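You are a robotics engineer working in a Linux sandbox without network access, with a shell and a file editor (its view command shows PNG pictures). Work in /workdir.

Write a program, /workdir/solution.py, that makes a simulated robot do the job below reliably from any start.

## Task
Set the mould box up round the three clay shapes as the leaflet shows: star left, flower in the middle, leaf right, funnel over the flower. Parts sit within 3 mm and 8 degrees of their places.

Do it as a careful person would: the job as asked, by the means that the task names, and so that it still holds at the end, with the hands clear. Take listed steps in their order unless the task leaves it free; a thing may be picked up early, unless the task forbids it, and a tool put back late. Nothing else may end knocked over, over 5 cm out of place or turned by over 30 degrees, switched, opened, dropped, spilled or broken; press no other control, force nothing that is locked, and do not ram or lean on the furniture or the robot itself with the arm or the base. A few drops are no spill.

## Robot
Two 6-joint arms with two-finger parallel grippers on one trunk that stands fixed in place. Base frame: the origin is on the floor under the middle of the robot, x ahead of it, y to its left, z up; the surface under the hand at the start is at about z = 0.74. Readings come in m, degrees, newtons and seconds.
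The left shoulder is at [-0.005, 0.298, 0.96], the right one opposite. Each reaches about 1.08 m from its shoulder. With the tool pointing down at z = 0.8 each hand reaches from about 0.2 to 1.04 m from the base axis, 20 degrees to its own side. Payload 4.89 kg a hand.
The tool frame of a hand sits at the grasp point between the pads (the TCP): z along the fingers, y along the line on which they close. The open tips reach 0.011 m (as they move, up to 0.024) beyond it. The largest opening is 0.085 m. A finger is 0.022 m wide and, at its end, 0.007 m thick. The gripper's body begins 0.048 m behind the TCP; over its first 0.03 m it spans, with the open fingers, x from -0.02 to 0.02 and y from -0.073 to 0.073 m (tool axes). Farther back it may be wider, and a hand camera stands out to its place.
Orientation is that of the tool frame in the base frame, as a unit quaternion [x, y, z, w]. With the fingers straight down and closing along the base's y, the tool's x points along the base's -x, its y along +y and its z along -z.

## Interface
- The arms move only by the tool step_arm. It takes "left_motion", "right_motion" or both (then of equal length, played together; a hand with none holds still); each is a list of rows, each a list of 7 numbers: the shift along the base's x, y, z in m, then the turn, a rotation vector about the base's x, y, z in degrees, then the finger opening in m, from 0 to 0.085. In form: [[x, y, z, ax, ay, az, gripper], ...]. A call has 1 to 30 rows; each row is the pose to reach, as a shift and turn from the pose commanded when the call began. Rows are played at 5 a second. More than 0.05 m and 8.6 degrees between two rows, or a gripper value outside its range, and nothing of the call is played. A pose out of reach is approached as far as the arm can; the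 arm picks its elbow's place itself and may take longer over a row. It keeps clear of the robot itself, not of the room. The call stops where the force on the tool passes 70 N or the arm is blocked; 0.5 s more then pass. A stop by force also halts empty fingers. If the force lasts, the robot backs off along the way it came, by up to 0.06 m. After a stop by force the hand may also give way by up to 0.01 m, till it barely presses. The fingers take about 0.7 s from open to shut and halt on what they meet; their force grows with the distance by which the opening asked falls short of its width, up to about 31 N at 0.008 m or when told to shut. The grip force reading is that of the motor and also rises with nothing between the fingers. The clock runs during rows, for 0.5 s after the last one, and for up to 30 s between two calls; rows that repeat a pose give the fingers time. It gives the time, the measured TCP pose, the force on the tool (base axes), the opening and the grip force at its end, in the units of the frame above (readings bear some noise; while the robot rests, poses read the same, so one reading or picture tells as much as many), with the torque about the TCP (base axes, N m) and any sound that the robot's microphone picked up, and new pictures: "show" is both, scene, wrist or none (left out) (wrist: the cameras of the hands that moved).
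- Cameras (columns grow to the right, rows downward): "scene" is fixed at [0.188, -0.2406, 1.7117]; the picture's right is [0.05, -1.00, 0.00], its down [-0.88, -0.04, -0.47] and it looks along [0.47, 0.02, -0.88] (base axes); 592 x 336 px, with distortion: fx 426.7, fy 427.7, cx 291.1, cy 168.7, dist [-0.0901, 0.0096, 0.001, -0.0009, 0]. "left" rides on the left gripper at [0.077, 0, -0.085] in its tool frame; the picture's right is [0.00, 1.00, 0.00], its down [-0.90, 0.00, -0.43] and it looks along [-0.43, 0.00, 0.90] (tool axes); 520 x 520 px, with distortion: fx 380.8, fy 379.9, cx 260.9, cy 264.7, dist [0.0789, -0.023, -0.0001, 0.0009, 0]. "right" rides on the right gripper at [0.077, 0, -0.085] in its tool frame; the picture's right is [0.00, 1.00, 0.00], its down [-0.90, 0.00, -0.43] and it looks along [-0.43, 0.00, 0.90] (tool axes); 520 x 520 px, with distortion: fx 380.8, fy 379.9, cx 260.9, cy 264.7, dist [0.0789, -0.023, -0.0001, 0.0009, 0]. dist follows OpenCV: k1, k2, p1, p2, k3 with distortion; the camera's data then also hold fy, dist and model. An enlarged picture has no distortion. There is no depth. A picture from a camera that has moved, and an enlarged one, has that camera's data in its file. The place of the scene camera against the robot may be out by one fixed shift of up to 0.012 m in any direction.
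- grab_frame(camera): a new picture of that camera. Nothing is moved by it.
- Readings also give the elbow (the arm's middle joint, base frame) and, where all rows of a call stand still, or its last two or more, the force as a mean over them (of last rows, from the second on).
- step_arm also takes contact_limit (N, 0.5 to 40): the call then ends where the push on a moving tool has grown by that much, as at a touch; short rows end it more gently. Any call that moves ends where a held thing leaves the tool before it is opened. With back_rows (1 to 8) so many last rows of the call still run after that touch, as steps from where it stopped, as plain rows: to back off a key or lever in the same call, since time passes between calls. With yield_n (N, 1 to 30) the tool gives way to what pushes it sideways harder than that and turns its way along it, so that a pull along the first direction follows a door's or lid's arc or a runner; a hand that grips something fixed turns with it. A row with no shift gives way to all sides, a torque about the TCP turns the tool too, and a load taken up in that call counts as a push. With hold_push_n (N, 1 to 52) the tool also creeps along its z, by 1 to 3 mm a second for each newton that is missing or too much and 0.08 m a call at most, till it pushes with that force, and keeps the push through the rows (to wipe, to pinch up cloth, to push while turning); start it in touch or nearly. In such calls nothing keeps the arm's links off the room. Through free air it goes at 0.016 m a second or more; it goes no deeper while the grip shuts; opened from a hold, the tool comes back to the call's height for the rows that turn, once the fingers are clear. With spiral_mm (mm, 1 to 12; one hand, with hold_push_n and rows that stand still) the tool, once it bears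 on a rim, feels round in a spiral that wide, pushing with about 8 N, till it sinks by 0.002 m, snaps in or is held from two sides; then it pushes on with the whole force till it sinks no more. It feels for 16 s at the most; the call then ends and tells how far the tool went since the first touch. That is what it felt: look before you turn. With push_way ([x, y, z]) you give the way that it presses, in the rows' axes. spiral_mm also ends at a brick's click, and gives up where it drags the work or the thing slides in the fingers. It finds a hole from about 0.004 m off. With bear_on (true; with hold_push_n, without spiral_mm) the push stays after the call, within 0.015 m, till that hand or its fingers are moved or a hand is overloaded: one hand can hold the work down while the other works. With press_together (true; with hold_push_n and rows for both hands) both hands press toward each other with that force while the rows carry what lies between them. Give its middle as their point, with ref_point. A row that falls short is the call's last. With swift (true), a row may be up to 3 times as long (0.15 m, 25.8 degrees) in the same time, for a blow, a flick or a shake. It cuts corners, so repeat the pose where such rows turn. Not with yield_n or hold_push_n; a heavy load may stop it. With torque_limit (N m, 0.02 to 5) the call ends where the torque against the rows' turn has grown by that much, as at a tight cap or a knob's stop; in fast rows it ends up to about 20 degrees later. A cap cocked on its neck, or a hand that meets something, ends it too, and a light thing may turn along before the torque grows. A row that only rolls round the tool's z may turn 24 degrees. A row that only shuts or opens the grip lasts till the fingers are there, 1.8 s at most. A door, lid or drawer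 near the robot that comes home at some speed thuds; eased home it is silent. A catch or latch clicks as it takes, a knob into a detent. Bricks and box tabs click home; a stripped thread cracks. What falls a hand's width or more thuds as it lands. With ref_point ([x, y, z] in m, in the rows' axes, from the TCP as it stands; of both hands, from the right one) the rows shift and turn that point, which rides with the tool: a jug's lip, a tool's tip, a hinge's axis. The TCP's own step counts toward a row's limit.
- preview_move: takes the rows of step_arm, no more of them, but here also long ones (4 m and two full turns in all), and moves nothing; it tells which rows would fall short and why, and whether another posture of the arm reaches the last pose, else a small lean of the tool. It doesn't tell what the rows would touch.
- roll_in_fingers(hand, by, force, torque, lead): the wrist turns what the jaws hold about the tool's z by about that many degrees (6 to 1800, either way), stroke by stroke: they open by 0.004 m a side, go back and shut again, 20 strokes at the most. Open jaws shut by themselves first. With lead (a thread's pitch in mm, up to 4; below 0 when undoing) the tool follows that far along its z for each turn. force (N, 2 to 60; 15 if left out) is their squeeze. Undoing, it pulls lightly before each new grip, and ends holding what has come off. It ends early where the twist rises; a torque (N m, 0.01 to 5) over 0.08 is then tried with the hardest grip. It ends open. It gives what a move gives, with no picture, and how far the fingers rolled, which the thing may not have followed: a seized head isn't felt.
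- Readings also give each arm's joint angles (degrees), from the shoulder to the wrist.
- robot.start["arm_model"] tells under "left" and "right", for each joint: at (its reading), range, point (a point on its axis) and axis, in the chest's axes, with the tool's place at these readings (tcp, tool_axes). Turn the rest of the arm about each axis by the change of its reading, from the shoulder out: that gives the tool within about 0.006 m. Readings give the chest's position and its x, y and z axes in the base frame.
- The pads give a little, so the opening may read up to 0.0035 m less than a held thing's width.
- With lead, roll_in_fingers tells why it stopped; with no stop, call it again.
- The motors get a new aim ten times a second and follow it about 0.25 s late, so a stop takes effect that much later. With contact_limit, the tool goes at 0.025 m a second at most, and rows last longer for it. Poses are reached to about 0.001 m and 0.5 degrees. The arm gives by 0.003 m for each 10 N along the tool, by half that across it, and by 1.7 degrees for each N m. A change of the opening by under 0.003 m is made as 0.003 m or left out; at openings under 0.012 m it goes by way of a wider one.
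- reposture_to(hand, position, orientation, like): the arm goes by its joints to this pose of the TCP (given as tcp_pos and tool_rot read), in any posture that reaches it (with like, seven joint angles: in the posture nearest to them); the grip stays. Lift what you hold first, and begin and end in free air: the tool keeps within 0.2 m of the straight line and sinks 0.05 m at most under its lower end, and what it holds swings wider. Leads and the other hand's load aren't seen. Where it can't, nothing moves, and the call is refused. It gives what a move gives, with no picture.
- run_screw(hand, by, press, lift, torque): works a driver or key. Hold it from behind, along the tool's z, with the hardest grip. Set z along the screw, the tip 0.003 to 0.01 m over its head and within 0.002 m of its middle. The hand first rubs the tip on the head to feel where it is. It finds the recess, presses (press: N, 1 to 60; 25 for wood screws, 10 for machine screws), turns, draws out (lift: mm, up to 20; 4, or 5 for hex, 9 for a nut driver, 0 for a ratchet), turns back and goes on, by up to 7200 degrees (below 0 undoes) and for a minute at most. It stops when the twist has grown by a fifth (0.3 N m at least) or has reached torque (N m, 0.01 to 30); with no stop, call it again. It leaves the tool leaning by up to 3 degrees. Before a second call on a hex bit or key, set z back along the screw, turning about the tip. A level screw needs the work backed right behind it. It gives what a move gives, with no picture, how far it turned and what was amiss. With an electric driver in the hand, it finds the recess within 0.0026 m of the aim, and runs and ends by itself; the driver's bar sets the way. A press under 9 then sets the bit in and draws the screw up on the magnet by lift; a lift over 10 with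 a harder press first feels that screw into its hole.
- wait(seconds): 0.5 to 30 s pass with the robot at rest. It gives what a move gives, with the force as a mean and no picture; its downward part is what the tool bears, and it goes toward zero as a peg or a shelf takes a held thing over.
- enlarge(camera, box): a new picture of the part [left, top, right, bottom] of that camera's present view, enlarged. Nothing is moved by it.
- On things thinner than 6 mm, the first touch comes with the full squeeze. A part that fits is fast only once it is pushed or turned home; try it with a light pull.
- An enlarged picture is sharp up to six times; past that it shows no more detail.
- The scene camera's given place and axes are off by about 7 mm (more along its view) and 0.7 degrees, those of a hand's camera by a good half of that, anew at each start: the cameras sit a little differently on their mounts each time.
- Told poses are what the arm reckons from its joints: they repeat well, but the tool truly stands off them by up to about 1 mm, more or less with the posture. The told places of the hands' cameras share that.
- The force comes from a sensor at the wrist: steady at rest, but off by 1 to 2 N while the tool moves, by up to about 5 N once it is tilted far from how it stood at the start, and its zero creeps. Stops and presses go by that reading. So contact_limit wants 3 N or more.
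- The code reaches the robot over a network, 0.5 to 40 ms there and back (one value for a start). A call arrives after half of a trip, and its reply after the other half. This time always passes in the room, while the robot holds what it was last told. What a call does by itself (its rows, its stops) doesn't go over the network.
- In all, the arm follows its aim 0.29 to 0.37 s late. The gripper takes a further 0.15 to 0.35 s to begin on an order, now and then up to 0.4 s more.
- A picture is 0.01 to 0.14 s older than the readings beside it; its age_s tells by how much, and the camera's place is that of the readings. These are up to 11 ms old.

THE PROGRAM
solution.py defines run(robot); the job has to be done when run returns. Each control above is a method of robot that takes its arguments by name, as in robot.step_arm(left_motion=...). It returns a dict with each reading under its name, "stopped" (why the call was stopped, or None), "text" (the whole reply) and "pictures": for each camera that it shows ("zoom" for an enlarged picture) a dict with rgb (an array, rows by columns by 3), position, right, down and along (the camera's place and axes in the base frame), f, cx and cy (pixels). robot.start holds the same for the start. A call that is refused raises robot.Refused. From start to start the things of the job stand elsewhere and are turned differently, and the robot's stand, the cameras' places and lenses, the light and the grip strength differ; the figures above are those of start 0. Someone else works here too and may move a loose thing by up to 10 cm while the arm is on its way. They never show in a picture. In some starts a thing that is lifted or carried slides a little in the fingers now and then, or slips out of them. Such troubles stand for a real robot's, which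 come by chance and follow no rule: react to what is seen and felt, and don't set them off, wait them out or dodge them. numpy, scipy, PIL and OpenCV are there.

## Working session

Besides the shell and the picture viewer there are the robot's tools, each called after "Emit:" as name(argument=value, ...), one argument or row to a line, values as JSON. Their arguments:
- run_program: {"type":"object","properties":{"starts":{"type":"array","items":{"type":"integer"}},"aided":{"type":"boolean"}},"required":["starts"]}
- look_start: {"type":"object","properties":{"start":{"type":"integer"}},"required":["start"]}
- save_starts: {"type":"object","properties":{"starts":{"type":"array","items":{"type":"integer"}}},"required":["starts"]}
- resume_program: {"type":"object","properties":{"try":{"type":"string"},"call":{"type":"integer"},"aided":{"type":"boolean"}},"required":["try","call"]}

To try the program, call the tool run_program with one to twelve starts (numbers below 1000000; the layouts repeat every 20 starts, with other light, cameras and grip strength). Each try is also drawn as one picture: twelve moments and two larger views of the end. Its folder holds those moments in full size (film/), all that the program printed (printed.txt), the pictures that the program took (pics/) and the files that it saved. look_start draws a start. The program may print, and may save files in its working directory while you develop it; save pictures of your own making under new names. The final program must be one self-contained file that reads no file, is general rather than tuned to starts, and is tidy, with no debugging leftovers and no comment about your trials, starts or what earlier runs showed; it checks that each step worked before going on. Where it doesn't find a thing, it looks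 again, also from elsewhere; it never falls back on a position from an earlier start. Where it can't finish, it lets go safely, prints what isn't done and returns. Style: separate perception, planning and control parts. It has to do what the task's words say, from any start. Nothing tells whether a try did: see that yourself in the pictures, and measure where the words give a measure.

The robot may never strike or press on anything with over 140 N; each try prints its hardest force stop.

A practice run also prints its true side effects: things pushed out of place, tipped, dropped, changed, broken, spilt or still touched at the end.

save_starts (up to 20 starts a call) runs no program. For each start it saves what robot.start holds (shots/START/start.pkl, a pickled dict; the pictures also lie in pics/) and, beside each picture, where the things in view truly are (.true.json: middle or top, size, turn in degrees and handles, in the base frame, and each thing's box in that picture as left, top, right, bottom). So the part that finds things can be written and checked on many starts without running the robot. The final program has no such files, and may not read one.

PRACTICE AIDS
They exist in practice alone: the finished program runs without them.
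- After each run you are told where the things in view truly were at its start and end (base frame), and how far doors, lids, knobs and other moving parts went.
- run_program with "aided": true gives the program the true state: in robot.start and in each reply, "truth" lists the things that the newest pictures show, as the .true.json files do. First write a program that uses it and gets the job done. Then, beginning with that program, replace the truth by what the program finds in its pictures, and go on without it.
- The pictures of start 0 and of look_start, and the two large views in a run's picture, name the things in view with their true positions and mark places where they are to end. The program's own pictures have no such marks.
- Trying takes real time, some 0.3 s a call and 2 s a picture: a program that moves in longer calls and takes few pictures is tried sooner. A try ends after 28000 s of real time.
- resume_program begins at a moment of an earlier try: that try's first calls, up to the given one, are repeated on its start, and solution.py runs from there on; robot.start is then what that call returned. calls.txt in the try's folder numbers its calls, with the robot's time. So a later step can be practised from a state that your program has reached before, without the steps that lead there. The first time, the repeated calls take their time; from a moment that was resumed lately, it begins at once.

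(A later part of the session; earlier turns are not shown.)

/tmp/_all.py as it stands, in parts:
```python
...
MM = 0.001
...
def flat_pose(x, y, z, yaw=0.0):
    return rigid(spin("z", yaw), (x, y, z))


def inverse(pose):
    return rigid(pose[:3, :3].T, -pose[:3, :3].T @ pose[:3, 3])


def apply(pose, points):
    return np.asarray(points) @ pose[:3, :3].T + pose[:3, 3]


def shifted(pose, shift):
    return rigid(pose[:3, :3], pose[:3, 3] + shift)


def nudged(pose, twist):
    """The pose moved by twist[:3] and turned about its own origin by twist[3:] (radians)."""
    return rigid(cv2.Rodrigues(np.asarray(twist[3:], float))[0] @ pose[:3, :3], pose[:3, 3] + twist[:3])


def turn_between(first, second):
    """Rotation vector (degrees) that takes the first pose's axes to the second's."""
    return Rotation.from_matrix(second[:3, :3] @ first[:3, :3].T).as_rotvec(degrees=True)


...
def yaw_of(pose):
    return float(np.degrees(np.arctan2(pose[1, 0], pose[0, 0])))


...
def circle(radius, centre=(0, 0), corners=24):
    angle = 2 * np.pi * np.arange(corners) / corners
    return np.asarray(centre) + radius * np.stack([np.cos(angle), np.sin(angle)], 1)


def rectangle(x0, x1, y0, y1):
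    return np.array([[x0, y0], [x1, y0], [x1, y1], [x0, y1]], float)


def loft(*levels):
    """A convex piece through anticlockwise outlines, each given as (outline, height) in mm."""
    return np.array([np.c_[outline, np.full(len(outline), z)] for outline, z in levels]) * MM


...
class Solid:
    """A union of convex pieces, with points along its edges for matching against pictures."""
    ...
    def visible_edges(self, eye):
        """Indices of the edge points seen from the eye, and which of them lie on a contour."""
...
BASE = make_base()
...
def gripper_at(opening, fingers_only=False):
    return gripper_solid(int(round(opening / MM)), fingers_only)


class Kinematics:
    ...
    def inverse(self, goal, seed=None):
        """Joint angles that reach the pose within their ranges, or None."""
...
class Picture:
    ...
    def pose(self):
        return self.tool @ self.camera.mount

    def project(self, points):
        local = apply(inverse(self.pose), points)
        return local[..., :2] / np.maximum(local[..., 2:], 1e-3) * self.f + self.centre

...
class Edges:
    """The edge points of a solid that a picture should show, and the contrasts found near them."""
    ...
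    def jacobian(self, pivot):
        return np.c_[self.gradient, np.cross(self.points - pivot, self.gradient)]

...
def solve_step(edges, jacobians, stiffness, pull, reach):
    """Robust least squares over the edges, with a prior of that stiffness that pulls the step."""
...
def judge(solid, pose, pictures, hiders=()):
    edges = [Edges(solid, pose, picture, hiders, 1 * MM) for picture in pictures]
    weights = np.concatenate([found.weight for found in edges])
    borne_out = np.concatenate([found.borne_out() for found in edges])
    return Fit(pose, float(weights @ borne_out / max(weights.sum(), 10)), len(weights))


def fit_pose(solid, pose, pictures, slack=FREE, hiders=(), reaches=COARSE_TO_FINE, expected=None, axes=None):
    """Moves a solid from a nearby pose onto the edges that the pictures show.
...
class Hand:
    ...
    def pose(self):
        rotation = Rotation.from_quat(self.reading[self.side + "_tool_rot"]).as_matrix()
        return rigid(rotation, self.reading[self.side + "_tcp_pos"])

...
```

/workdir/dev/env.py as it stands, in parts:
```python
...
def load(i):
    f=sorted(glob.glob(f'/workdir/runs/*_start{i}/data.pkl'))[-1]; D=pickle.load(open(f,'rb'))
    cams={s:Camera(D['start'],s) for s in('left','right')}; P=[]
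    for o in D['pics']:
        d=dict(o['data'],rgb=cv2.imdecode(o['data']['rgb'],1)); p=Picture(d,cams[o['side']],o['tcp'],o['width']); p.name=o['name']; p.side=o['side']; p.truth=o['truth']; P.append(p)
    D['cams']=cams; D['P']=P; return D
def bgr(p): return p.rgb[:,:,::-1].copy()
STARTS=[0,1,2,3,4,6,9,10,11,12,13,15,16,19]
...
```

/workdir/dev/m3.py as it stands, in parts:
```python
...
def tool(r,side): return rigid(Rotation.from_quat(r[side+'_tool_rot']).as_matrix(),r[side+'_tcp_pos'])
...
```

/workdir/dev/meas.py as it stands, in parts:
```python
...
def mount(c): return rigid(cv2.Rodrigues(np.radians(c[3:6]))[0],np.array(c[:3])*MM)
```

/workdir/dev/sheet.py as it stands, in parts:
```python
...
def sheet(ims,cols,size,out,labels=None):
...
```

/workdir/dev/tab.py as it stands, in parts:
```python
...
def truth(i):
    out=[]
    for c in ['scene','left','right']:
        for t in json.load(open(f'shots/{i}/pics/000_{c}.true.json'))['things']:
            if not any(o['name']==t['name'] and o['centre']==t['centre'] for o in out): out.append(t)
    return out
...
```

```bash
cd /workdir; cat dev/e4.py dev/sheet.py dev/tab.py dev/meas.py dev/m2.py; ls runs; cat shots/0/pics/*scene*.true.json | head -c 3000
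```

```text
import pickle, json
def run(robot):
    H={s:Hand(robot,s) for s in('left','right')}; L,R=H['left'],H['right']; out=[]; state={}
    class Spy:
        def __getattr__(s,n):
            def f(**k):
                r=getattr(robot,n)(**k); state['r']=r; return r
            return f
    L.robot=R.robot=Spy()
    def shot(h,name,*a):
        p=h.look(*a); r=state['r']; d=list(r['pictures'].values())[0]
        out.append(dict(name=name,side=h.side,data=d,tcp=h.pose[:3,3],width=h.width,truth=r.get('truth')))
        return r.get('truth')
    def go(h,goal,zmin=.95):
        up=shifted(h.aim,[0,0,max(0,zmin-h.aim[2,3])]); top=shifted(goal,[0,0,max(0,zmin-goal[2,3])])
        old=h.aim; h.aim=up; path=h.swing(top); h.aim=old
        s=h.move(up,*path,goal)
        if s: print('STOP',s)
    def view(h,name,p,span,heads,slant,half,zmin=.86):
        for hd in heads:
            g=h.view_pose(np.array(p),span,hd,slant)
            if h.kinematics.inverse(g) is not None:
                go(h,g,zmin); return shot(h,name,*([] if half is None else [np.array(p),half]))
        print('no view',name); return []
    park=lambda h:go(h,rigid(TOOL_DOWN,[.45,.42 if h is L else -.42,1.05]))
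    T=[]
    for h,y in((R,-.3),(L,.2),):
        if h is R: park(L)
        T+=view(h,'survey',[.65,y*.6,.75],.52,[0],10,None)
        if h is R: park(R)
    b=[t for t in T if 'base' in t['name']]
    if b: B=np.array(b[0]['centre'])+[0,0,.011]
    else:
        w=min([t for t in T if 'long' in t['name']],key=lambda t:t['centre'][0]); B=np.array(w['centre'])+[.095,-.22,-.007]
    T=[]
    for h in (L,R):
        s=1 if h is R else -1
        for k,(hd,sl,d) in enumerate([(0,40,.27),(90,25,.26),(0,12,.25),(-70,40,.22)]):
            view(h,'calib',B,d,[hd*s,hd*s*.6],sl,.11)
        for dx,dy in ([(-.13,.02),(.04,.16)] if h is L else [(.06,-.24),(-.14,-.24)]):
            T=view(h,'tile',B+[dx,dy,-.02],.34,[0],15,None)+T
        if h is L:
            for hd,sl in((-30,15),(-70,40)): view(h,'close wall',B+[-.012,.22,0],.28,[hd],sl,.12,.92)
            park(L)
    things=[]
    for t in T:
        if not any(o['name']==t['name'] and np.linalg.norm(np.subtract(o['centre'],t['centre']))<.005 for o in things): things.append(t)
    done=set()
    for t in sorted(things,key=lambda t:(t['centre'][0]>B[0]-.06,t['centre'][1])):
        n=t['name'].split()[-1]; p=t['centre']
        if n in('star','flower','leaf') or (n=='stud' and (t['tilt']>5 or n not in done)) or (n in('clip','bridge') and n not in done):
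            done.add(n); half=.07 if n=='bridge' else .04
            view(R,'close '+n,p,.2,[0,30],15,half)
            view(R,'close '+n,p,.2,[80,50,30],45,half)
            if n in('star','flower','leaf'): view(R,'close '+n,p,.25,[-20,0,20,40,-60,80],75 if t['tilt']<10 else 45,half)
    st={k:v for k,v in robot.start.items() if k!='text'}
    for o in out: o['data']=dict(o['data'],rgb=cv2.imencode('.png',o['data']['rgb'])[1])
    pickle.dump(dict(start=st,pics=out,B=B),open('data.pkl','wb'))
import cv2,numpy as np,sys
def sheet(ims,cols,size,out,labels=None):
    T=[]
    for k,im in enumerate(ims):
        s=size/max(im.shape[:2]); im=cv2.resize(im,None,fx=s,fy=s,interpolation=cv2.INTER_AREA if s<1 else cv2.INTER_CUBIC)
        t=np.zeros((size,size,3),np.uint8); t[:im.shape[0],:im.shape[1]]=im[:size,:size]
        if labels: cv2.putText(t,str(labels[k]),(3,14),0,0.45,(0,0,0),3); cv2.putText(t,str(labels[k]),(3,14),0,0.45,(0,255,255),1)
        T.append(t)
    while len(T)%cols: T.append(np.zeros_like(T[0]))
    cv2.imwrite(out,np.vstack([np.hstack(T[i:i+cols]) for i in range(0,len(T),cols)]))
if __name__=='__main__':
    d,cols,size=sys.argv[1],int(sys.argv[2]),int(sys.argv[3]); N=sys.argv[4:]
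    sheet([cv2.imread(f'{d}/{n}.png') for n in N],cols,size,'/workdir/dev/a.png',N)
import json,glob
def truth(i):
    out=[]
    for c in ['scene','left','right']:
        for t in json.load(open(f'shots/{i}/pics/000_{c}.true.json'))['things']:
            if not any(o['name']==t['name'] and o['centre']==t['centre'] for o in out): out.append(t)
    return out
if __name__=='__main__':
  for i in range(20):
    T=truth(i)
    b=[t for t in T if 'base' in t['name']][0]
    print('==',i,b['centre'],b['yaw'],len(T))
    s=''
    for t in sorted(T,key=lambda t:t['name']):
        if 'base' in t['name']: continue
        c=t['centre']
        nm=t['name'].split()[-1] if 'wall' not in t['name'] else t['name'][0]+'w'
        s+=f"{nm}({1000*(c[0]-b['centre'][0]):.0f},{1000*(c[1]-b['centre'][1]):.0f},{1000*c[2]:.0f};{t.get('yaw',0):.0f}"+(f";T{t['tilt']}" if t.get('tilt') else '')+") "
    print(s)
import numpy as np, cv2, pickle, sys
from scipy.spatial.transform import Rotation
from scipy.ndimage import map_coordinates
exec(open('/workdir/src/01_geometry.py').read())
def cam_of(p):
    R=np.stack([p['right'],p['down'],p['along']],1); u,_,vt=np.linalg.svd(R); return rigid(u@vt,p['position'])
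def proj(p,C,P):
    q=apply(inverse(C),P); return q[:,:2]/q[:,2:]*p['f']+[p['cx'],p['cy']]
def prep(p):
    if 'g' not in p: p['g']=cv2.GaussianBlur(p["rgb"].astype(np.float32)/22,(0,0),1.0)
    return p['g']
def search(p,uv,n,rng):
    g=prep(p); s=np.arange(-rng-1,rng+1.01,.5)
    X=(uv[:,None,0]+n[:,None,0]*s).astype(np.float32); Y=(uv[:,None,1]+n[:,None,1]*s).astype(np.float32)
    prof=sum(cv2.remap(g,X-k*n[:,1:2].astype(np.float32),Y+k*n[:,0:1].astype(np.float32),cv2.INTER_LINEAR) for k in(-2,0,2))/3
    d=np.linalg.norm(prof[:,2:]-prof[:,:-2],axis=2); s=s[1:-1]
    pk=(d[:,1:-1]>=d[:,:-2])&(d[:,1:-1]>d[:,2:]); sc=np.where(pk,np.minimum(d[:,1:-1],.5)*np.exp(-.5*(s[1:-1]/(rng*.6))**2),0)
    k=sc.argmax(1)+1; i=np.arange(len(k)); a,b,c=d[i,k-1],d[i,k],d[i,k+1]
    off=s[k]+.25*(a-c)/np.minimum(a-2*b+c,-1e-6)
    ok=(b>.12)&(sc.max(1)>0)&(uv>5).all(1)&(uv<515).all(1)
    return off,ok
def fit(fun,x0,pics,steps,prior=None,ranges=(14,10,7,5,4,3,3,3,3),mask=None):
    """fun(x)-> per pic (C, world pts, world tangents)"""
    x=np.array(x0,float)
    for rng in ranges:
        geo=fun(x,None); J=[];r=[]; M=[]
        for p,(C,P,T,idx) in zip(pics,geo):
            uv=proj(p,C,P); t=unit(proj(p,C,P+T*1e-4)-uv); n=np.c_[-t[:,1],t[:,0]]
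            off,ok=search(p,uv,n,rng)
            if mask: ok&=mask(p,uv)
            M.append((uv,n,off,ok,idx))
        cols=[]
        for k in range(len(x)):
            y=x.copy(); y[k]+=steps[k]*1e-2
            cols.append(np.concatenate([np.sum((proj(p,C,P)-m[0])*m[1],1)[m[3]] for p,(C,P,T,_),m in zip(pics,fun(y,[m[4] for m in M]),M)])/1e-2)
        J=np.array(cols).T; r=np.concatenate([m[2][m[3]] for m in M]); dx=np.zeros(len(x))
        W=np.diag(1/np.array(prior)**2*np.array(steps)**2); b0=(np.array(x0)-x)/steps
        for it in range(8):
            e=r-J@dx; w=1/(1+(e/max(.7,rng/5))**2)**2
            H=J.T@(J*w[:,None])+W; dx=np.linalg.solve(H,J.T@(w*r)+W@b0)
        x=x+dx*steps
    print('n',len(r),'median abs',np.median(np.abs(e)).round(2),[np.median(np.abs(m[2][m[3]])).round(2) for m in M])
    return x,M,np.sqrt(np.diag(np.linalg.inv(H)))*steps
def draw(p,m,s=1):
    im=cv2.resize(p['rgb'][:,:,::-1],None,fx=s,fy=s,interpolation=cv2.INTER_CUBIC)
    for u,ok in zip(m[0],m[3]): cv2.circle(im,tuple(np.round(((u+.5)*s-.5)*16).astype(int).tolist()),14,(0,255,0) if ok else (0,0,255),-1,cv2.LINE_AA,4)
    return im
def mount(c): return rigid(cv2.Rodrigues(np.radians(c[3:6]))[0],np.array(c[:3])*MM)
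from meas import *
from sheet import sheet
D=pickle.load(open('/workdir/runs/005_start0/pics.pkl','rb')); E=pickle.load(open('/workdir/runs/004_start0/pics.pkl','rb'))
MR=mount(np.load('mountR.npy')); ML=mount(np.load('mountL.npy'))
def peg(h): return loft((rectangle(-5.2,5.2,-2.2,2.2),-h),(rectangle(-6,6,-3,3),-h+1),(rectangle(-6,6,-3,3),0))
def star(R,r,h,br,bh):
    P=[]
    for k in range(6):
        o=np.array([[0,0],[r*.866,-r/2],[R,0],[r*.866,r/2]])@spin('z',60*k)[:2,:2].T; P.append(loft((o,0),(o,h)))
    return P+[turned((br,h-.5),(br,h+bh)),peg(9)]
def flower(d,r,h,br,bh,cr):
    return [turned((r,0),(r,h),centre=d*spin('z',60*k+30)[:2,0],corners=20) for k in range(6)]+[turned((cr,0),(cr,h)),turned((br,h-.5),(br,h+bh)),peg(9)]
def leaf(L,W,h,e,a):
    t=np.linspace(-1,1,13)[:-1]; o=np.c_[L*t,-W*(a*(1-t*t)+(1-a)*np.cos(t*np.pi/2))]; o=np.vstack([o,-o])
    return [loft((o,0),(o,h)),peg(9)]
def stud(r,h1,rt,h,pr): return [turned((r,0),(r,h1),(rt,h)),turned((pr-.8,-8),(pr,-7),(pr,0))]
def clip(S,w,h,g0,g1,d):
    return [block(0,S,0,w,d,h),block(0,w,0,S,d,h),block(0,S,0,g0,0,h),block(0,g0,0,S,0,h),block(g1,S,g1,w,0,h),block(g1,w,g1,S,0,h)]
def bridge(L,W,h,n0,n1,d,R,z1,z2,r0):
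    return [block(-L,L,-W,W,d,h),block(-n0,n0,-W,W,0,h),block(n1,L,-W,W,0,h),block(-L,-n1,-W,W,0,h),turned((r0,h),(R,z1),(R,z2),corners=48)]
out=[]
def run(make,g0,T0,pics,tilt=False,gp=1.5,ranges=(30,24,18,12,8,6,4,4,3,3)):
    def fun(x,idx):
        S=Solid(make(*x[6:]),1.2*MM); T=nudged(T0,np.r_[x[:3]*MM,np.radians(x[3:6])]); res=[]
        for k,(p,M) in enumerate(pics):
            C=cam_of(p)@M; i=S.visible_edges(apply(inverse(T),C[:3,3]))[0] if idx is None else idx[k]
            i=i[i<len(S.points)] if idx is None else np.minimum(i,len(S.points)-1)
            res.append((C,apply(T,S.points[i]),S.tangents[i]@T[:3,:3].T,i))
        return res
    x0=np.r_[np.zeros(6),g0]; t=10 if tilt else .01; P=[p for p,_ in pics]; st=np.ones(len(x0))*.01
    x,M,sd=fit(fun,x0,P,st,[2,2,1,t,t,5]+[.001]*len(g0),ranges=ranges[:4])
    x,M,sd=fit(fun,x,P,st,[2,2,1,t,t,5]+[gp]*len(g0),ranges=ranges[1:])
    print(make.__name__,x[:6].round(2),dict(zip(make.__code__.co_varnames,x[6:].round(2).tolist())),sd[6:].round(2))
    out.extend(draw(p,m) for p,m in zip(P,M))
two=lambda n:[(E[n+'_26'],MR),(E[n+'_-35'],MR)]
run(star,[17.5,11,12.01,6,2.02],flat_pose(.461,-.365,.749,246),two('star'))
run(leaf,[21,12.5,12,0,1],flat_pose(.563,-.27,.763,0),two('leaf'))
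run(stud,[6.5,12.01,4.7,16,2.5],flat_pose(.484,-.271,.748,0),two('stud'))
run(clip,[33.05,17.1,18.2,5,12,10],flat_pose(.636-.0165,-.342+.0165,.752,-90),two('clip'))
run(bridge,[51,11,10.1,37,44,5,23,32,42,8],flat_pose(.744,-.44,.752,107),two('bridge'))
best=None
R=spin('z',55-90)
run(flower,[10.5,6,12,5.5,2,10],rigid(spin(unit([-.3,.95,0])*-1,34)@spin('z',40),[.603,-.4,.761]),two('flower'),True,ranges=(50,40,30,20,14,10,8,6,4,3))
sheet(out,4,450,'a.png')
002_start1
003_start0
004_start0
005_start0
006_start0
007_start1
007_start4
008_start0
008_start10
008_start11
008_start12
008_start13
008_start15
008_start16
008_start19
008_start2
008_start3
008_start6
008_start9
{"time_s": 0.0, "things": [{"name": "cream clay star", "centre": [0.461, -0.365, 0.751], "size": [0.03, 0.035, 0.023], "yaw": 156.0, "tilt": 0, "foot_top_z": [0.74, 0.763], "box": [338, 258, 353, 273]}, {"name": "brown clay flower", "centre": [0.603, -0.4, 0.763], "size": [0.033, 0.03, 0.023], "yaw": 55.0, "tilt": 34, "foot_top_z": [0.743, 0.782], "box": [352, 200, 366, 213]}, {"name": "grey clay leaf", "centre": [0.563, -0.27, 0.765], "size": [0.025, 0.042, 0.023], "yaw": -90.0, "tilt": 0, "foot_top_z": [0.754, 0.777], "box": [300, 210, 310, 229]}, {"name": "pink key stud", "centre": [0.484, -0.271, 0.752], "size": [0.013, 0.013, 0.024], "yaw": -31.0, "tilt": 0, "foot_top_z": [0.74, 0.764], "box": [302, 251, 308, 258]}, {"name": "pink key stud", "centre": [0.554, -0.222, 0.764], "size": [0.013, 0.013, 0.024], "yaw": -168.0, "tilt": 0, "foot_top_z": [0.752, 0.776], "box": [282, 220, 288, 227]}, {"name": "long blue wall", "centre": [0.583, 0.09, 0.781], "size": [0.142, 0.006, 0.052], "yaw": -90.0, "tilt": 0, "foot_top_z": [0.755, 0.807], "box": [121, 197, 186, 211]}, {"name": "long blue wall", "centre": [0.693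, 0.09, 0.781], "size": [0.142, 0.006, 0.052], "yaw": -90.0, "tilt": 0, "foot_top_z": [0.755, 0.807], "box": [139, 156, 192, 171]}, {"name": "short blue wall", "centre": [0.748, 0.09, 0.781], "size": [0.074, 0.006, 0.052], "yaw": -90.0, "tilt": 0, "foot_top_z": [0.755, 0.807], "box": [150, 139, 177, 150]}, {"name": "short blue wall", "centre": [0.638, 0.09, 0.781], "size": [0.074, 0.006, 0.052], "yaw": -90.0, "tilt": 0, "foot_top_z": [0.755, 0.807], "box": [140, 177, 175, 190]}, {"name": "orange corner clip", "centre": [0.788, -0.293, 0.761], "size": [0.033, 0.033, 0.018], "yaw": 80.0, "tilt": 0, "foot_top_z": [0.752, 0.77], "box": [310, 133, 324, 149]}, {"name": "orange corner clip", "centre": [0.636, -0.342, 0.761], "size": [0.033, 0.033, 0.018], "yaw": -90.0, "tilt": 0, "foot_top_z": [0.752, 0.77], "box": [328, 186, 343, 202]}, {"name": "orange corner clip", "centre": [0.635, -0.269, 0.761], "size": [0.033, 0.033, 0.018], "yaw": 131.0, "tilt": 0, "foot_top_z": [0.752, 0.77], "box": [296, 184, 315, 200]}, {"name": "orange corner clip", "centre": [0.802, -0.228, 0.761], "size": [0.033, 0.033, 0.018], "yaw": 14.0, "tilt": 0, "foot_top_z": [0.752, 0.77], "box": [285, 127, 299, 143]}, {"name": "white funnel bridge", "centre": [0.744, -0.44, 0.773], "size": [0.046, 0.102, 0.042], "yaw": 17.0, "tilt": 0, "foot_top_z": [0.752, 0.794], "box": [352, 143, 393, 167]}, {"name": "yellow t-shirt", "centre": [0.667, -0.625, 0.775], "corners": [[0.559, -0.557, 0.744], [0.639, -0.725, 0.746], [0.769, -0.688, 0.747], [0.706, -0.54, 0.75]], "top_z": 0.868, "own_corners": [[0.587, -0.62, 0.742], [0.662, -0.602, 0.741], [0.684, -0.723, 0.741], [0.607, -0.552, 0.743]], "lies_open": 0.17, "neck": [0.759, -0.677, 0.742], "box": [409, 149, 486, 232]}, {"name": "black mould base", "centre": [0.678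, -0.13, 0.763], "size": [0.19, 0.134, 0.022], "yaw": -90.0, "tilt": 0
```

View /workdir/start0/pics/000_scene.png

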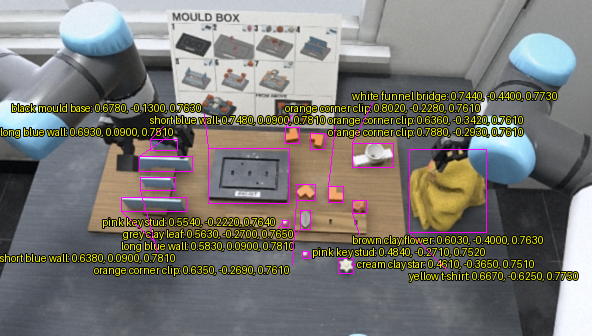

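```bash
cd /workdir; cat > dev/tab3.py <<'E'
import sys; sys.path.insert(0,'dev')
from tab import truth
for i in range(20):
    T=truth(i); b=[t for t in T if 'base' in t['name']][0]; s=f"{i}: B({b['centre'][0]*1000:.0f},{b['centre'][1]*1000:.0f}) "
    for t in sorted(T,key=lambda t:t['name'].split()[-1]):
        n=t['name'].split()[-1]; c=t['centre']
        if n in('star','flower','leaf','stud','bridge','clip'):
            s+=f"{n[:2] if n!='stud' else 'sd'}({1000*(c[0]-b['centre'][0]):.0f},{1000*(c[1]-b['centre'][1]):.0f}"+(f",{1000*c[2]:.0f}" if n not in('clip','bridge') else '')+(f",T{t['tilt']}" if t.get('tilt') else '')+") "
    print(s)
E
python3 dev/tab3.py
```

```text
0: B(678,-130) br(66,-310) cl(110,-163) cl(-42,-212) cl(-43,-139) cl(124,-98) fl(-75,-270,763,T34) le(-115,-140,765) st(-217,-235,751) sd(-194,-141,752) sd(-124,-92,764) 
1: B(728,20) br(67,-305) cl(18,-180) cl(102,-172) cl(-43,-203) cl(126,-39) fl(-115,-260,765) le(-187,-168,752,T180) st(-236,-175,750,T37) sd(-142,114,764) sd(-143,84,764) 
2: B(678,-80) br(104,-271) cl(123,1) cl(40,-130) cl(114,-140) cl(28,-212) fl(-196,-280,751,T180) le(-213,-50,751,T180) st(-72,-126,762,T37) sd(-175,-177,752) sd(-127,81,764) 
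3: B(628,20) br(-29,-300) cl(-43,-142) cl(-11,-201) cl(27,-142) cl(84,-211) fl(-206,-263,751) le(-151,-30,764,T6) st(-176,-197,752,T45) sd(-170,53,752) sd(-118,113,764) 
4: B(678,-80) br(89,-276) cl(-36,-131) cl(111,-190) cl(101,-86) cl(32,-204) fl(-94,-351,763) le(-186,-143,752,T90) st(-186,-205,751) sd(-177,96,752) sd(-129,59,764) 
5: B(628,-30) br(25,-302) cl(106,-199) cl(-38,-193) cl(121,109) cl(37,-174) fl(-63,-350,763) le(-115,-140,765) st(-115,-200,765) sd(-141,-106,764) sd(-167,-45,752) 
6: B(728,-30) br(-28,-355) cl(118,-216) cl(-42,-212) cl(35,-193) cl(122,83) fl(-218,-252,751) le(-214,-70,752,T180) st(-177,-190,750,T37) sd(-167,-139,752) sd(-171,94,752) 
7: B(628,20) br(43,-281) cl(-46,-146) cl(-42,-212) cl(124,-115) cl(95,-170) fl(-93,-366,763) le(-115,-140,765) st(-115,-200,765) sd(-170,-113,752) sd(-157,-29,764) 
8: B(728,-80) br(14,-324) cl(94,-132) cl(-29,-136) cl(117,9) cl(28,-198) fl(-115,-260,765) le(-188,-139,751) st(-190,-232,751) sd(-116,-57,764) sd(-75,-188,764) 
9: B(728,-30) br(22,-331) cl(-26,-143) cl(-43,-212) cl(84,-135) cl(116,-222) fl(-80,-358,763) le(-175,-171,752,T32) st(-115,-200,765) sd(-146,106,764) sd(-150,8,764) 
10: B(678,-30) br(103,-303) cl(-41,-179) cl(123,-74) cl(112,187) cl(95,-140) fl(-203,-256,751,T180) le(-115,-70,763) st(-208,-184,751) sd(-204,-138,752) sd(-212,-100,752) 
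11: B(628,20) br(61,-334) cl(-43,-142) cl(110,-175) cl(-54,-202) cl(50,-136) fl(-182,-268,751) le(-178,-25,752,T90) st(-200,-163,751,T180) sd(-149,-1,764) sd(-132,57,764) 
12: B(678,-30) br(98,-302) cl(117,80) cl(-13,-133) cl(117,-140) cl(129,-50) fl(-45,-290,763) le(-75,-151,765,T58) st(-202,-216,751) sd(-100,103,764) sd(-123,70,764) 
13: B(678,20) br(57,-302) cl(121,-205) cl(-35,-133) cl(21,-174) cl(126,-92) fl(-187,-296,755,T90) le(-204,-78,752,T180) st(-208,-231,751) sd(-186,-157,752) sd(-65,-181,764) 
14: B(678,20) br(72,-337) cl(85,-222) cl(-57,-184) cl(115,-49) cl(13,-129) fl(-135,-346,763) le(-187,-170,751) st(-115,-200,765) sd(-141,-59,764) sd(-84,120,764) Traceback (most recent call last):
  File "/workdir/dev/tab3.py", line 4, in <module>
    T=truth(i); b=[t for t in T if 'base' in t['name']][0]; s=f"{i}: B({b['centre'][0]*1000:.0f},{b['centre'][1]*1000:.0f}) "
                  ~~~~~~~~~~~~~~~~~~~~~~~~~~~~~~~~~~~~~^^^
IndexError: list index out of range
```

```bash
cd /workdir/dev; cat > v1.py <<'E'
from env import *
ims=[];lab=[]
for i in (11,13):
    D=load(i)
    for p in D['P']:
        if p.name in('survey','tile'): ims.append(bgr(p)); lab.append(f'{i} {p.name} {p.side}')
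sheet(ims,4,400,'a.png',lab)
E
python3 v1.py
```

```text
(no output)
```

View /workdir/dev/a.png

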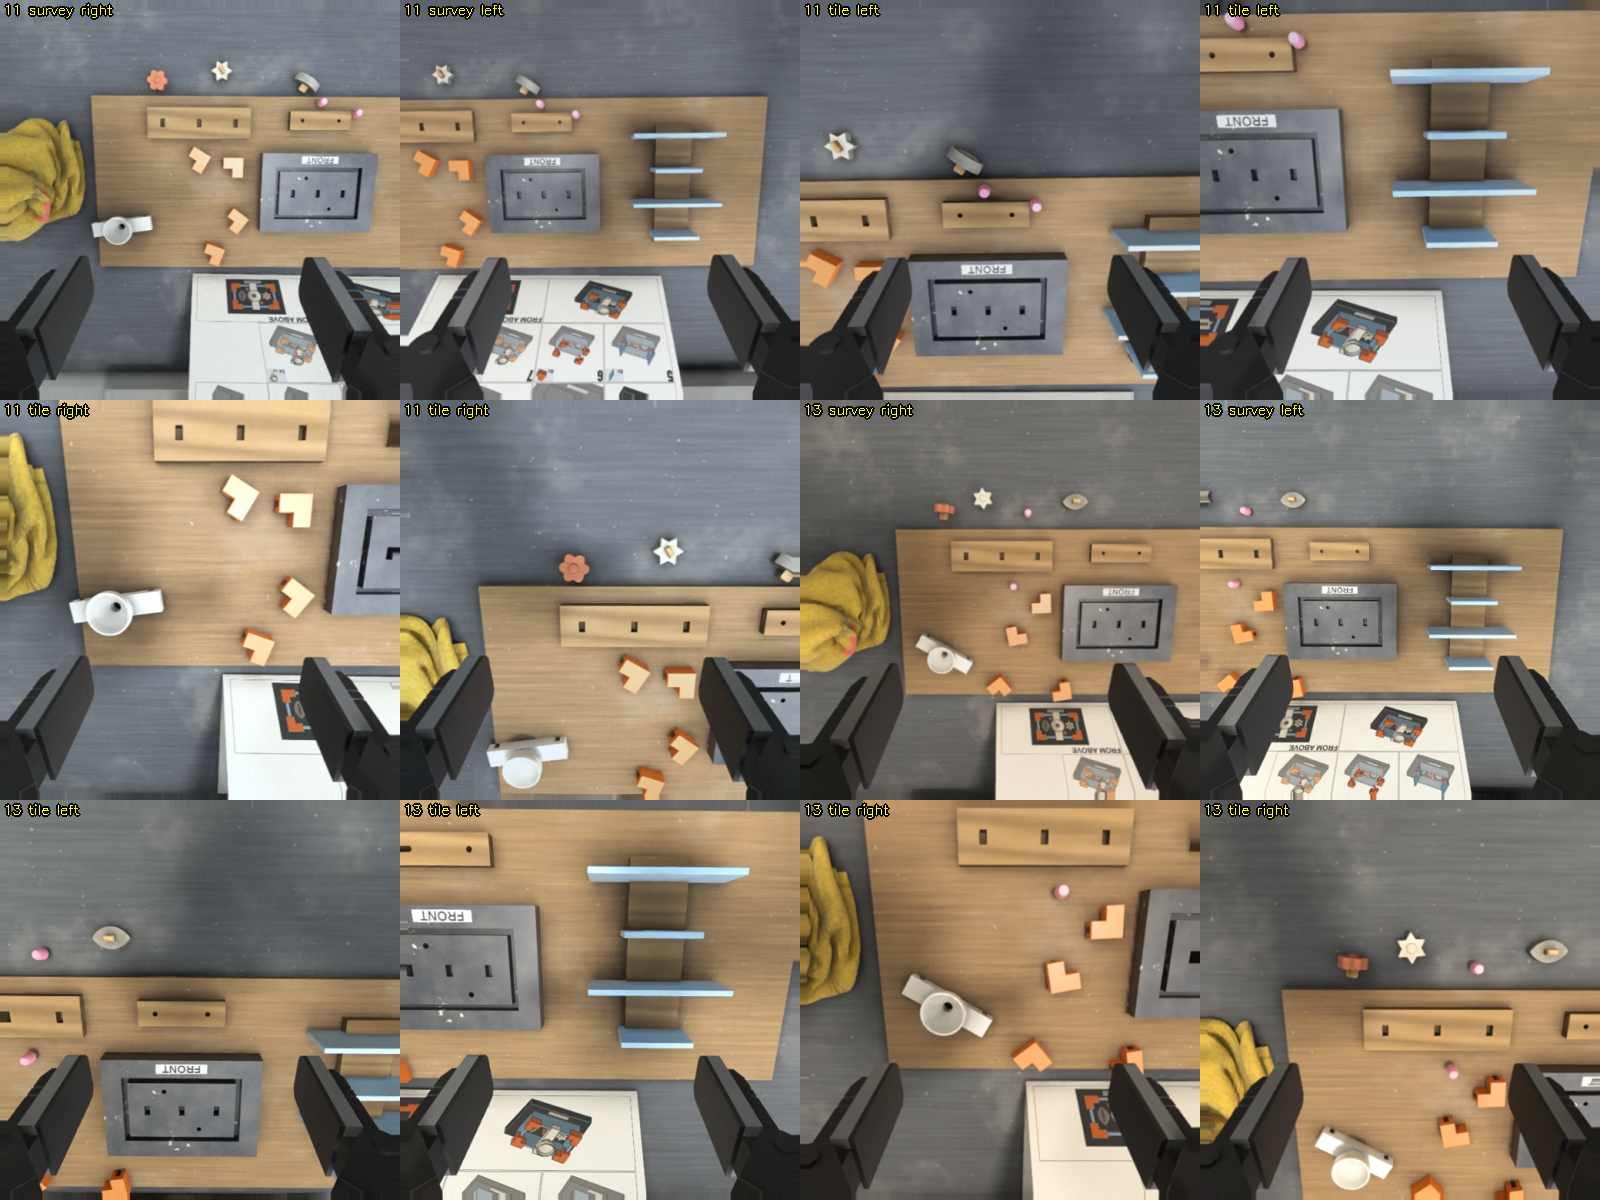

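```bash
cd /workdir/dev; cat > c1.py <<'E'
from env import *
def calibrate2(camera, base, pictures):
    slack = np.r_[[10 * MM] * 2,.02*MM, np.radians([0.02, 0.02, 5]), [4 * MM] * 3, np.radians([0.4] * 3)]
    for reach in np.array([9, 7, 5, 4, 3, 2, 1.5, 1, 1, 1]) * MM:
        edges = [Edges(BASE, base, picture, (), reach) for picture in pictures]
        jacobians = [np.c_[found.jacobian(base[:3, 3]),
                           -found.jacobian(picture.pose[:3, 3]) @ np.kron(np.eye(2), picture.tool[:3, :3])]
                     for found, picture in zip(edges, pictures)]
        pull = np.r_[np.zeros(6), (camera.told_mount - camera.mount)[:3, 3],
                     np.radians(turn_between(camera.mount, camera.told_mount))]
        step = solve_step(edges, jacobians, np.diag(1 / slack ** 2), pull, reach)
        base, camera.mount = nudged(base, step[:6]), nudged(camera.mount, step[6:])
    return judge(BASE, base, pictures)
if __name__=='__main__':
  ims=[];lab=[]; M={}
  for i in STARTS:
    D=load(i); B=flat_pose(*D['B']); B[2,3]=.774
    for s,c in D['cams'].items():
        P=[p for p in D['P'] if p.name=='calib' and p.side==s]
        f=calibrate2(c,shifted(B,[.003,-.002,0]),P); M[i,s]=c.mount
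        print(i,s,len(P),((f.pose[:3,3]-B[:3,3])*1e3).round(2),round(yaw_of(f.pose),2),round(f.support,2),((c.mount-c.told_mount)[:3,3]*1e3).round(1),turn_between(c.told_mount,c.mount).round(2),end=' | ')
        if i in(0,11) :
            p=[p for p in D['P'] if p.name=='tile' and p.side==s][-1]
            g=gripper_at(p.opening,True); idx,_=g.visible_edges(c.mount[:3,3]); u=p.project(apply(p.tool,g.points[idx]))
            for x0 in(0,345):
                im=cv2.resize((255*(bgr(p)/255.)**.6).astype(np.uint8)[310:485,x0:x0+175],None,fx=4,fy=4,interpolation=cv2.INTER_CUBIC)
                for q in u: cv2.circle(im,(int((q[0]-x0+.5)*4),int((q[1]-310+.5)*4)),2,(0,255,0),-1)
                ims.append(im)
    print()
  sheet(ims[:4]+ims[6:],3,560,'a.png'); pickle.dump(M,open('mounts.pkl','wb'))
E
python3 c1.py
```

```text
0 left 4 [ 0.65  0.4  -0.18] 0.36 0.9 [-0.5 -1.  -3.3] [-0.03  0.16 -0.45] | 0 right 4 [ 0.26 -0.   -0.13] -0.53 0.95 [-1.2  3.4 -0.5] [0.08 0.23 0.62] | 
1 left 4 [0.48 0.52 0.14] -0.1 0.91 [-4.4  1.6  3.9] [-0.08 -0.3  -0.22] | 1 right 4 [-0.31  0.56  0.16] 0.15 0.94 [ 5.3 -0.7 -3.7] [-0.11 -0.19 -0.14] | 
2 left 4 [0.8  0.1  0.05] 0.45 0.89 [4.1 0.2 1. ] [ 0.34  0.35 -0.43] | 2 right 4 [0.45 0.11 0.04] -0.04 0.95 [-1.8 -0.9  7.3] [ 0.53  0.23 -0.12] | 
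3 left 4 [ 0.35  0.09 -0.13] 0.08 0.89 [ 0.1  1.3 -6.7] [-0.14 -0.07 -0.01] | 3 right 4 [ 0.35 -0.35 -0.01] -0.17 0.96 [-0.5 -1.8 -2.3] [-0.33 -0.55 -0.09] | 
4 left 4 [0.41 0.29 0.03] -0.23 0.92 [ 4.6 -0.8 -2.1] [-0.09 -0.2   0.28] | 4 right 4 [ 0.07  0.21 -0.03] -0.23 0.95 [ 0.1  3.3 -2.7] [-0.05  0.1   0.06] | 
6 left 4 [-0.52  0.45  0.02] -0.1 0.92 [ 4.7  1.2 -6.1] [-0.34  0.05 -0.26] | 6 right 4 [-0.03  0.23 -0.04] -0.18 0.94 [ 5.  -1.9 -4.3] [-0.04 -0.11 -0.25] | 
9 left 4 [ 0.1  -0.07  0.08] -0.1 0.89 [ 0.7 -3.4  2.2] [-0.39  0.19 -0.07] | 9 right 4 [0.17 0.12 0.05] 0.14 0.94 [ 3.2  3.2 -9.1] [ 0.2  -0.29 -0.34] | 
10 left 4 [-0.71 -0.23 -0.13] -0.17 0.91 [-0.9 -0.8 -1.2] [ 0.47 -0.25  0.3 ] | 10 right 4 [-0.88  0.09 -0.26] -0.14 0.89 [ 2.5 -2.  -5.3] [-0.3  -0.09  0.26] | 
11 left 4 [ 0.47  0.02 -0.01] 0.29 0.93 [ 4.7 -3.1 -4.5] [-0.26 -0.26  0.45] | 11 right 4 [ 0.19 -1.35  0.23] 0.36 0.86 [-0.7  0.6 -0.6] [ 0.17  0.28 -0.55] | 
12 left 4 [0.32 0.25 0.17] -0.01 0.93 [-0.9  1.9  5.8] [0.2  0.08 0.16] | 12 right 4 [ 1.13 -0.44  0.08] 0.39 0.93 [ 0.6  0.9 -6.5] [-0.25 -0.47 -0.03] | 
13 left 4 [ 0.28  0.51 -0.04] -0.01 0.94 [ 1.3  1.9 -2.5] [-0.05 -0.02 -0.31] | 13 right 4 [1.25 0.82 0.09] 0.1 0.87 [ 0.9 -0.7  0.1] [ 0.3   0.22 -0.17] | 
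15 left 4 [ 0.07 -0.17  0.1 ] -0.01 0.93 [-1.3  1.6  4.7] [ 0.03 -0.03 -0.2 ] | 15 right 3 [ 0.84 -0.49  0.01] -0.4 0.89 [ 0.2 -1.4 -4. ] [0.09 0.17 0.34] | 
16 left 4 [-0.54 -0.58 -0.  ] -0.06 0.91 [-1.1  4.7  5.4] [ 0.6  -0.02  0.25] | 16 right 4 [ 0.38  1.39 -0.02] -0.3 0.95 [  0.4   0.8 -12.1] [0.48 0.16 0.6 ] | 
19 left 4 [0.36 0.47 0.08] 0.44 0.95 [-2.7  3.   2.6] [ 0.02 -0.09 -0.57] | 19 right 4 [ 0.16 -0.65  0.18] 0.09 0.94 [-0.9 -0.6  2.2] [-0.08  0.4  -0.17] | 
```

View /workdir/dev/a.png

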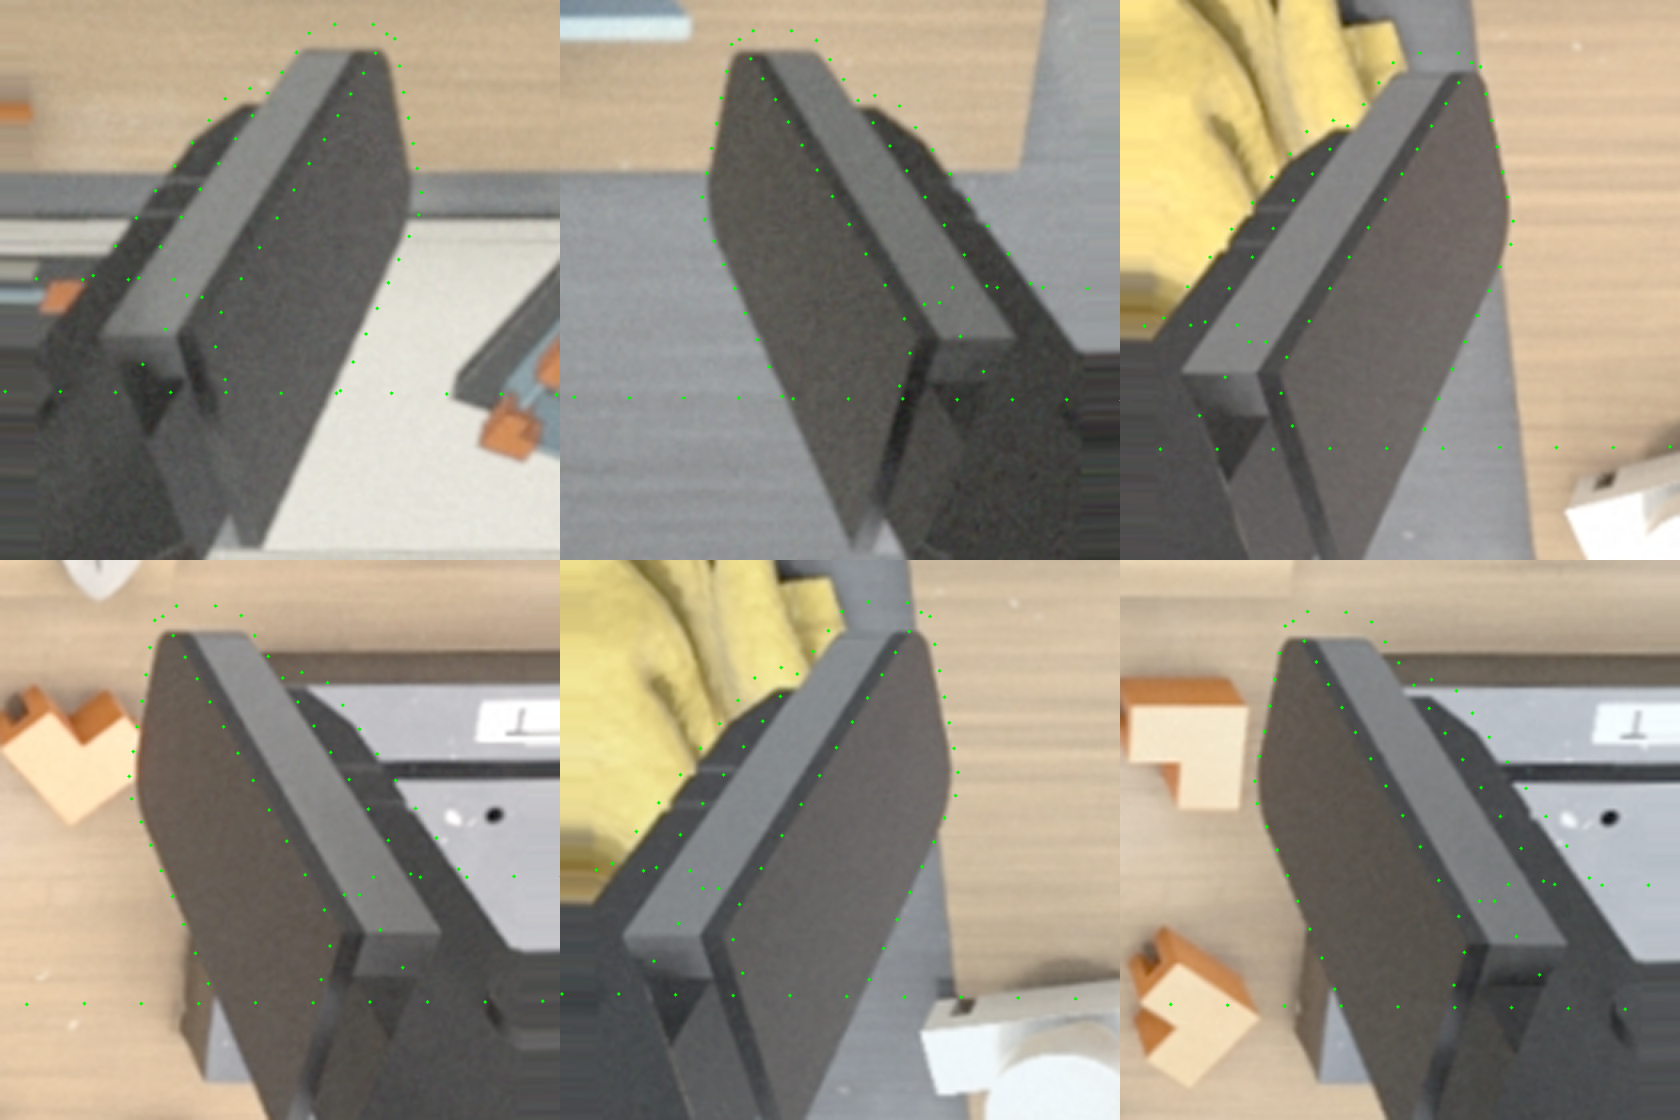

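```bash
cd /workdir/dev; cat > c2.py <<'E'
from env import *
from scipy.optimize import minimize
M=pickle.load(open('mounts.pkl','rb')); P=[]
for i in STARTS:
    D=load(i)
    for s,c in D['cams'].items():
        c.mount=M[i,s]; p=[p for p in D['P'] if p.name=='tile' and p.side==s][-1]; p.behind_fingers=lambda pts:np.zeros(len(pts),bool); P.append(p)
    del D
print([round(p.opening,4) for p in P])
def pads(half,th,hw,tip,r,L):
    out=[]
    for side in(1,-1):
        lv=[(hw,tip-L)]+[(hw-r+r*np.cos(a),tip-r+r*np.sin(a)) for a in np.radians([0,22.5,45,67.5,90])]
        out.append(loft(*[(rectangle(-x,x,*sorted((side*half,side*(half+th)))),z) for x,z in lv]))
    return Solid(out,1*MM)
def cost(x,show=False):
    S=pads(*x); t=0; res=[]
    for p in P:
        f=fit_pose(S,p.tool,[p],np.r_[[2*MM]*3,[1e-4]*3],reaches=np.array([2,1])*MM); e=Edges(S,f.pose,p,(),.8*MM)
        t+=np.mean(np.max(e.strengths*np.exp(-(e.offsets/(.2*MM))**2),1)); res.append((inverse(p.tool)@f.pose)[:3,3]*1e3)
    res=np.array(res)
    if show: print(res.mean(0),res.std(0)); print(res.T.round(1))
    return -t/len(P)+.02*np.sum(res.mean(0)[[2]]**2)
x=np.array([42.5,7.3,11,11.1,5,37.5]); best=cost(x,True)
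for step in(.5,.25,.12):
    for rep in range(2):
        for k in range(6):
            for sg in(1,-1):
                while True:
                    y=x.copy(); y[k]+=sg*step*(2 if k==4 else 1); c=cost(y)
                    if c<best: best,x=c,y
                    else: break
    print(x,best,flush=True)
cost(x,True); S=pads(*x); ims=[]
for p in P[:2]:
    f=fit_pose(S,p.tool,[p],np.r_[[2*MM]*3,[1e-4]*3],reaches=np.array([2,1])*MM); e=Edges(S,f.pose,p,(),.8*MM)
    x0=0; im=cv2.resize((255*(bgr(p)/255.)**.6).astype(np.uint8)[310:485,x0:x0+175],None,fx=4,fy=4,interpolation=cv2.INTER_CUBIC)
    for q in e.pixels: cv2.circle(im,(int((q[0]-x0+.5)*4),int((q[1]-310+.5)*4)),1,(0,255,0),-1)
    ims.append(im)
sheet(ims,2,700,'a.png')
E
time python3 c2.py
```

```text
[0.0851, 0.0851, 0.0851, 0.0851, 0.0851, 0.0851, 0.0853, 0.0853, 0.085, 0.085, 0.0852, 0.0852, 0.0851, 0.0851, 0.0852, 0.0852, 0.0852, 0.0852, 0.0852, 0.0852, 0.0853, 0.0853, 0.0851, 0.0851, 0.0851, 0.0851, 0.0852, 0.0852]
[ 0.086 -0.021 -0.259] [0.372 0.283 0.358]
[[ 0.4 -0.2  0.1  0.4 -0.4 -0.1  0.4  0.2 -0.1 -0.2  0.2 -0.2  0.3  0.1  0.7  0.2  0.5 -0.6  0.2 -0.3  0.2 -0.9  0.4  0.   0.9  0.   0.2  0.2]
 [-0.2  0.3  0.1 -0.1 -0.6  0.  -0.5 -0.2 -0.1  0.1  0.  -0.  -0.3 -0.1  0.1 -0.5 -0.1 -0.1  0.2 -0.1  0.1  0.6  0.3  0.1  0.3  0.5 -0.2 -0.1]
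 [-0.7  0.1 -0.2 -0.5 -0.1 -0.3 -0.4 -0.3 -0.4 -0.6 -0.7 -0.5 -0.2 -0.4 -0.3 -1.  -0.3 -0.1  0.3 -0.1 -0.2 -0.4  0.4 -0.6 -0.1 -0.2 -0.4  0.9]]
[42.5  8.3 11.  10.6  5.  37.5] -0.5139651377504957
[42.75  8.05 11.   11.1   5.   37.5 ] -0.534627332499673
[42.75  7.93 11.   11.22  5.   37.5 ] -0.5358631186101714
[-0.133 -0.022 -0.085] [0.331 0.299 0.311]
[[ 0.3 -0.3 -0.  -0.  -0.4 -0.4  0.  -0.1 -0.2 -0.5 -0.1 -0.6  0.1 -0.3  0.4 -0.   0.1 -0.8 -0.  -0.4 -0.1 -0.9  0.1 -0.2  0.6 -0.2 -0.   0.3]
 [-0.3  0.2  0.1 -0.1 -0.7  0.  -0.5 -0.2  0.   0.1  0.  -0.  -0.4 -0.1  0.1 -0.5 -0.1 -0.2  0.2  0.   0.   0.8  0.3  0.1  0.3  0.5 -0.2 -0.1]
 [-0.6  0.1 -0.1 -0.2 -0.2 -0.  -0.1 -0.1 -0.4 -0.4 -0.4 -0.2  0.1 -0.1 -0.2 -0.8 -0.1 -0.   0.5  0.2 -0.  -0.3  0.5 -0.4  0.2  0.2 -0.2  0.6]]
real	0m19.092s
user	0m18.815s
sys	0m0.215s
```

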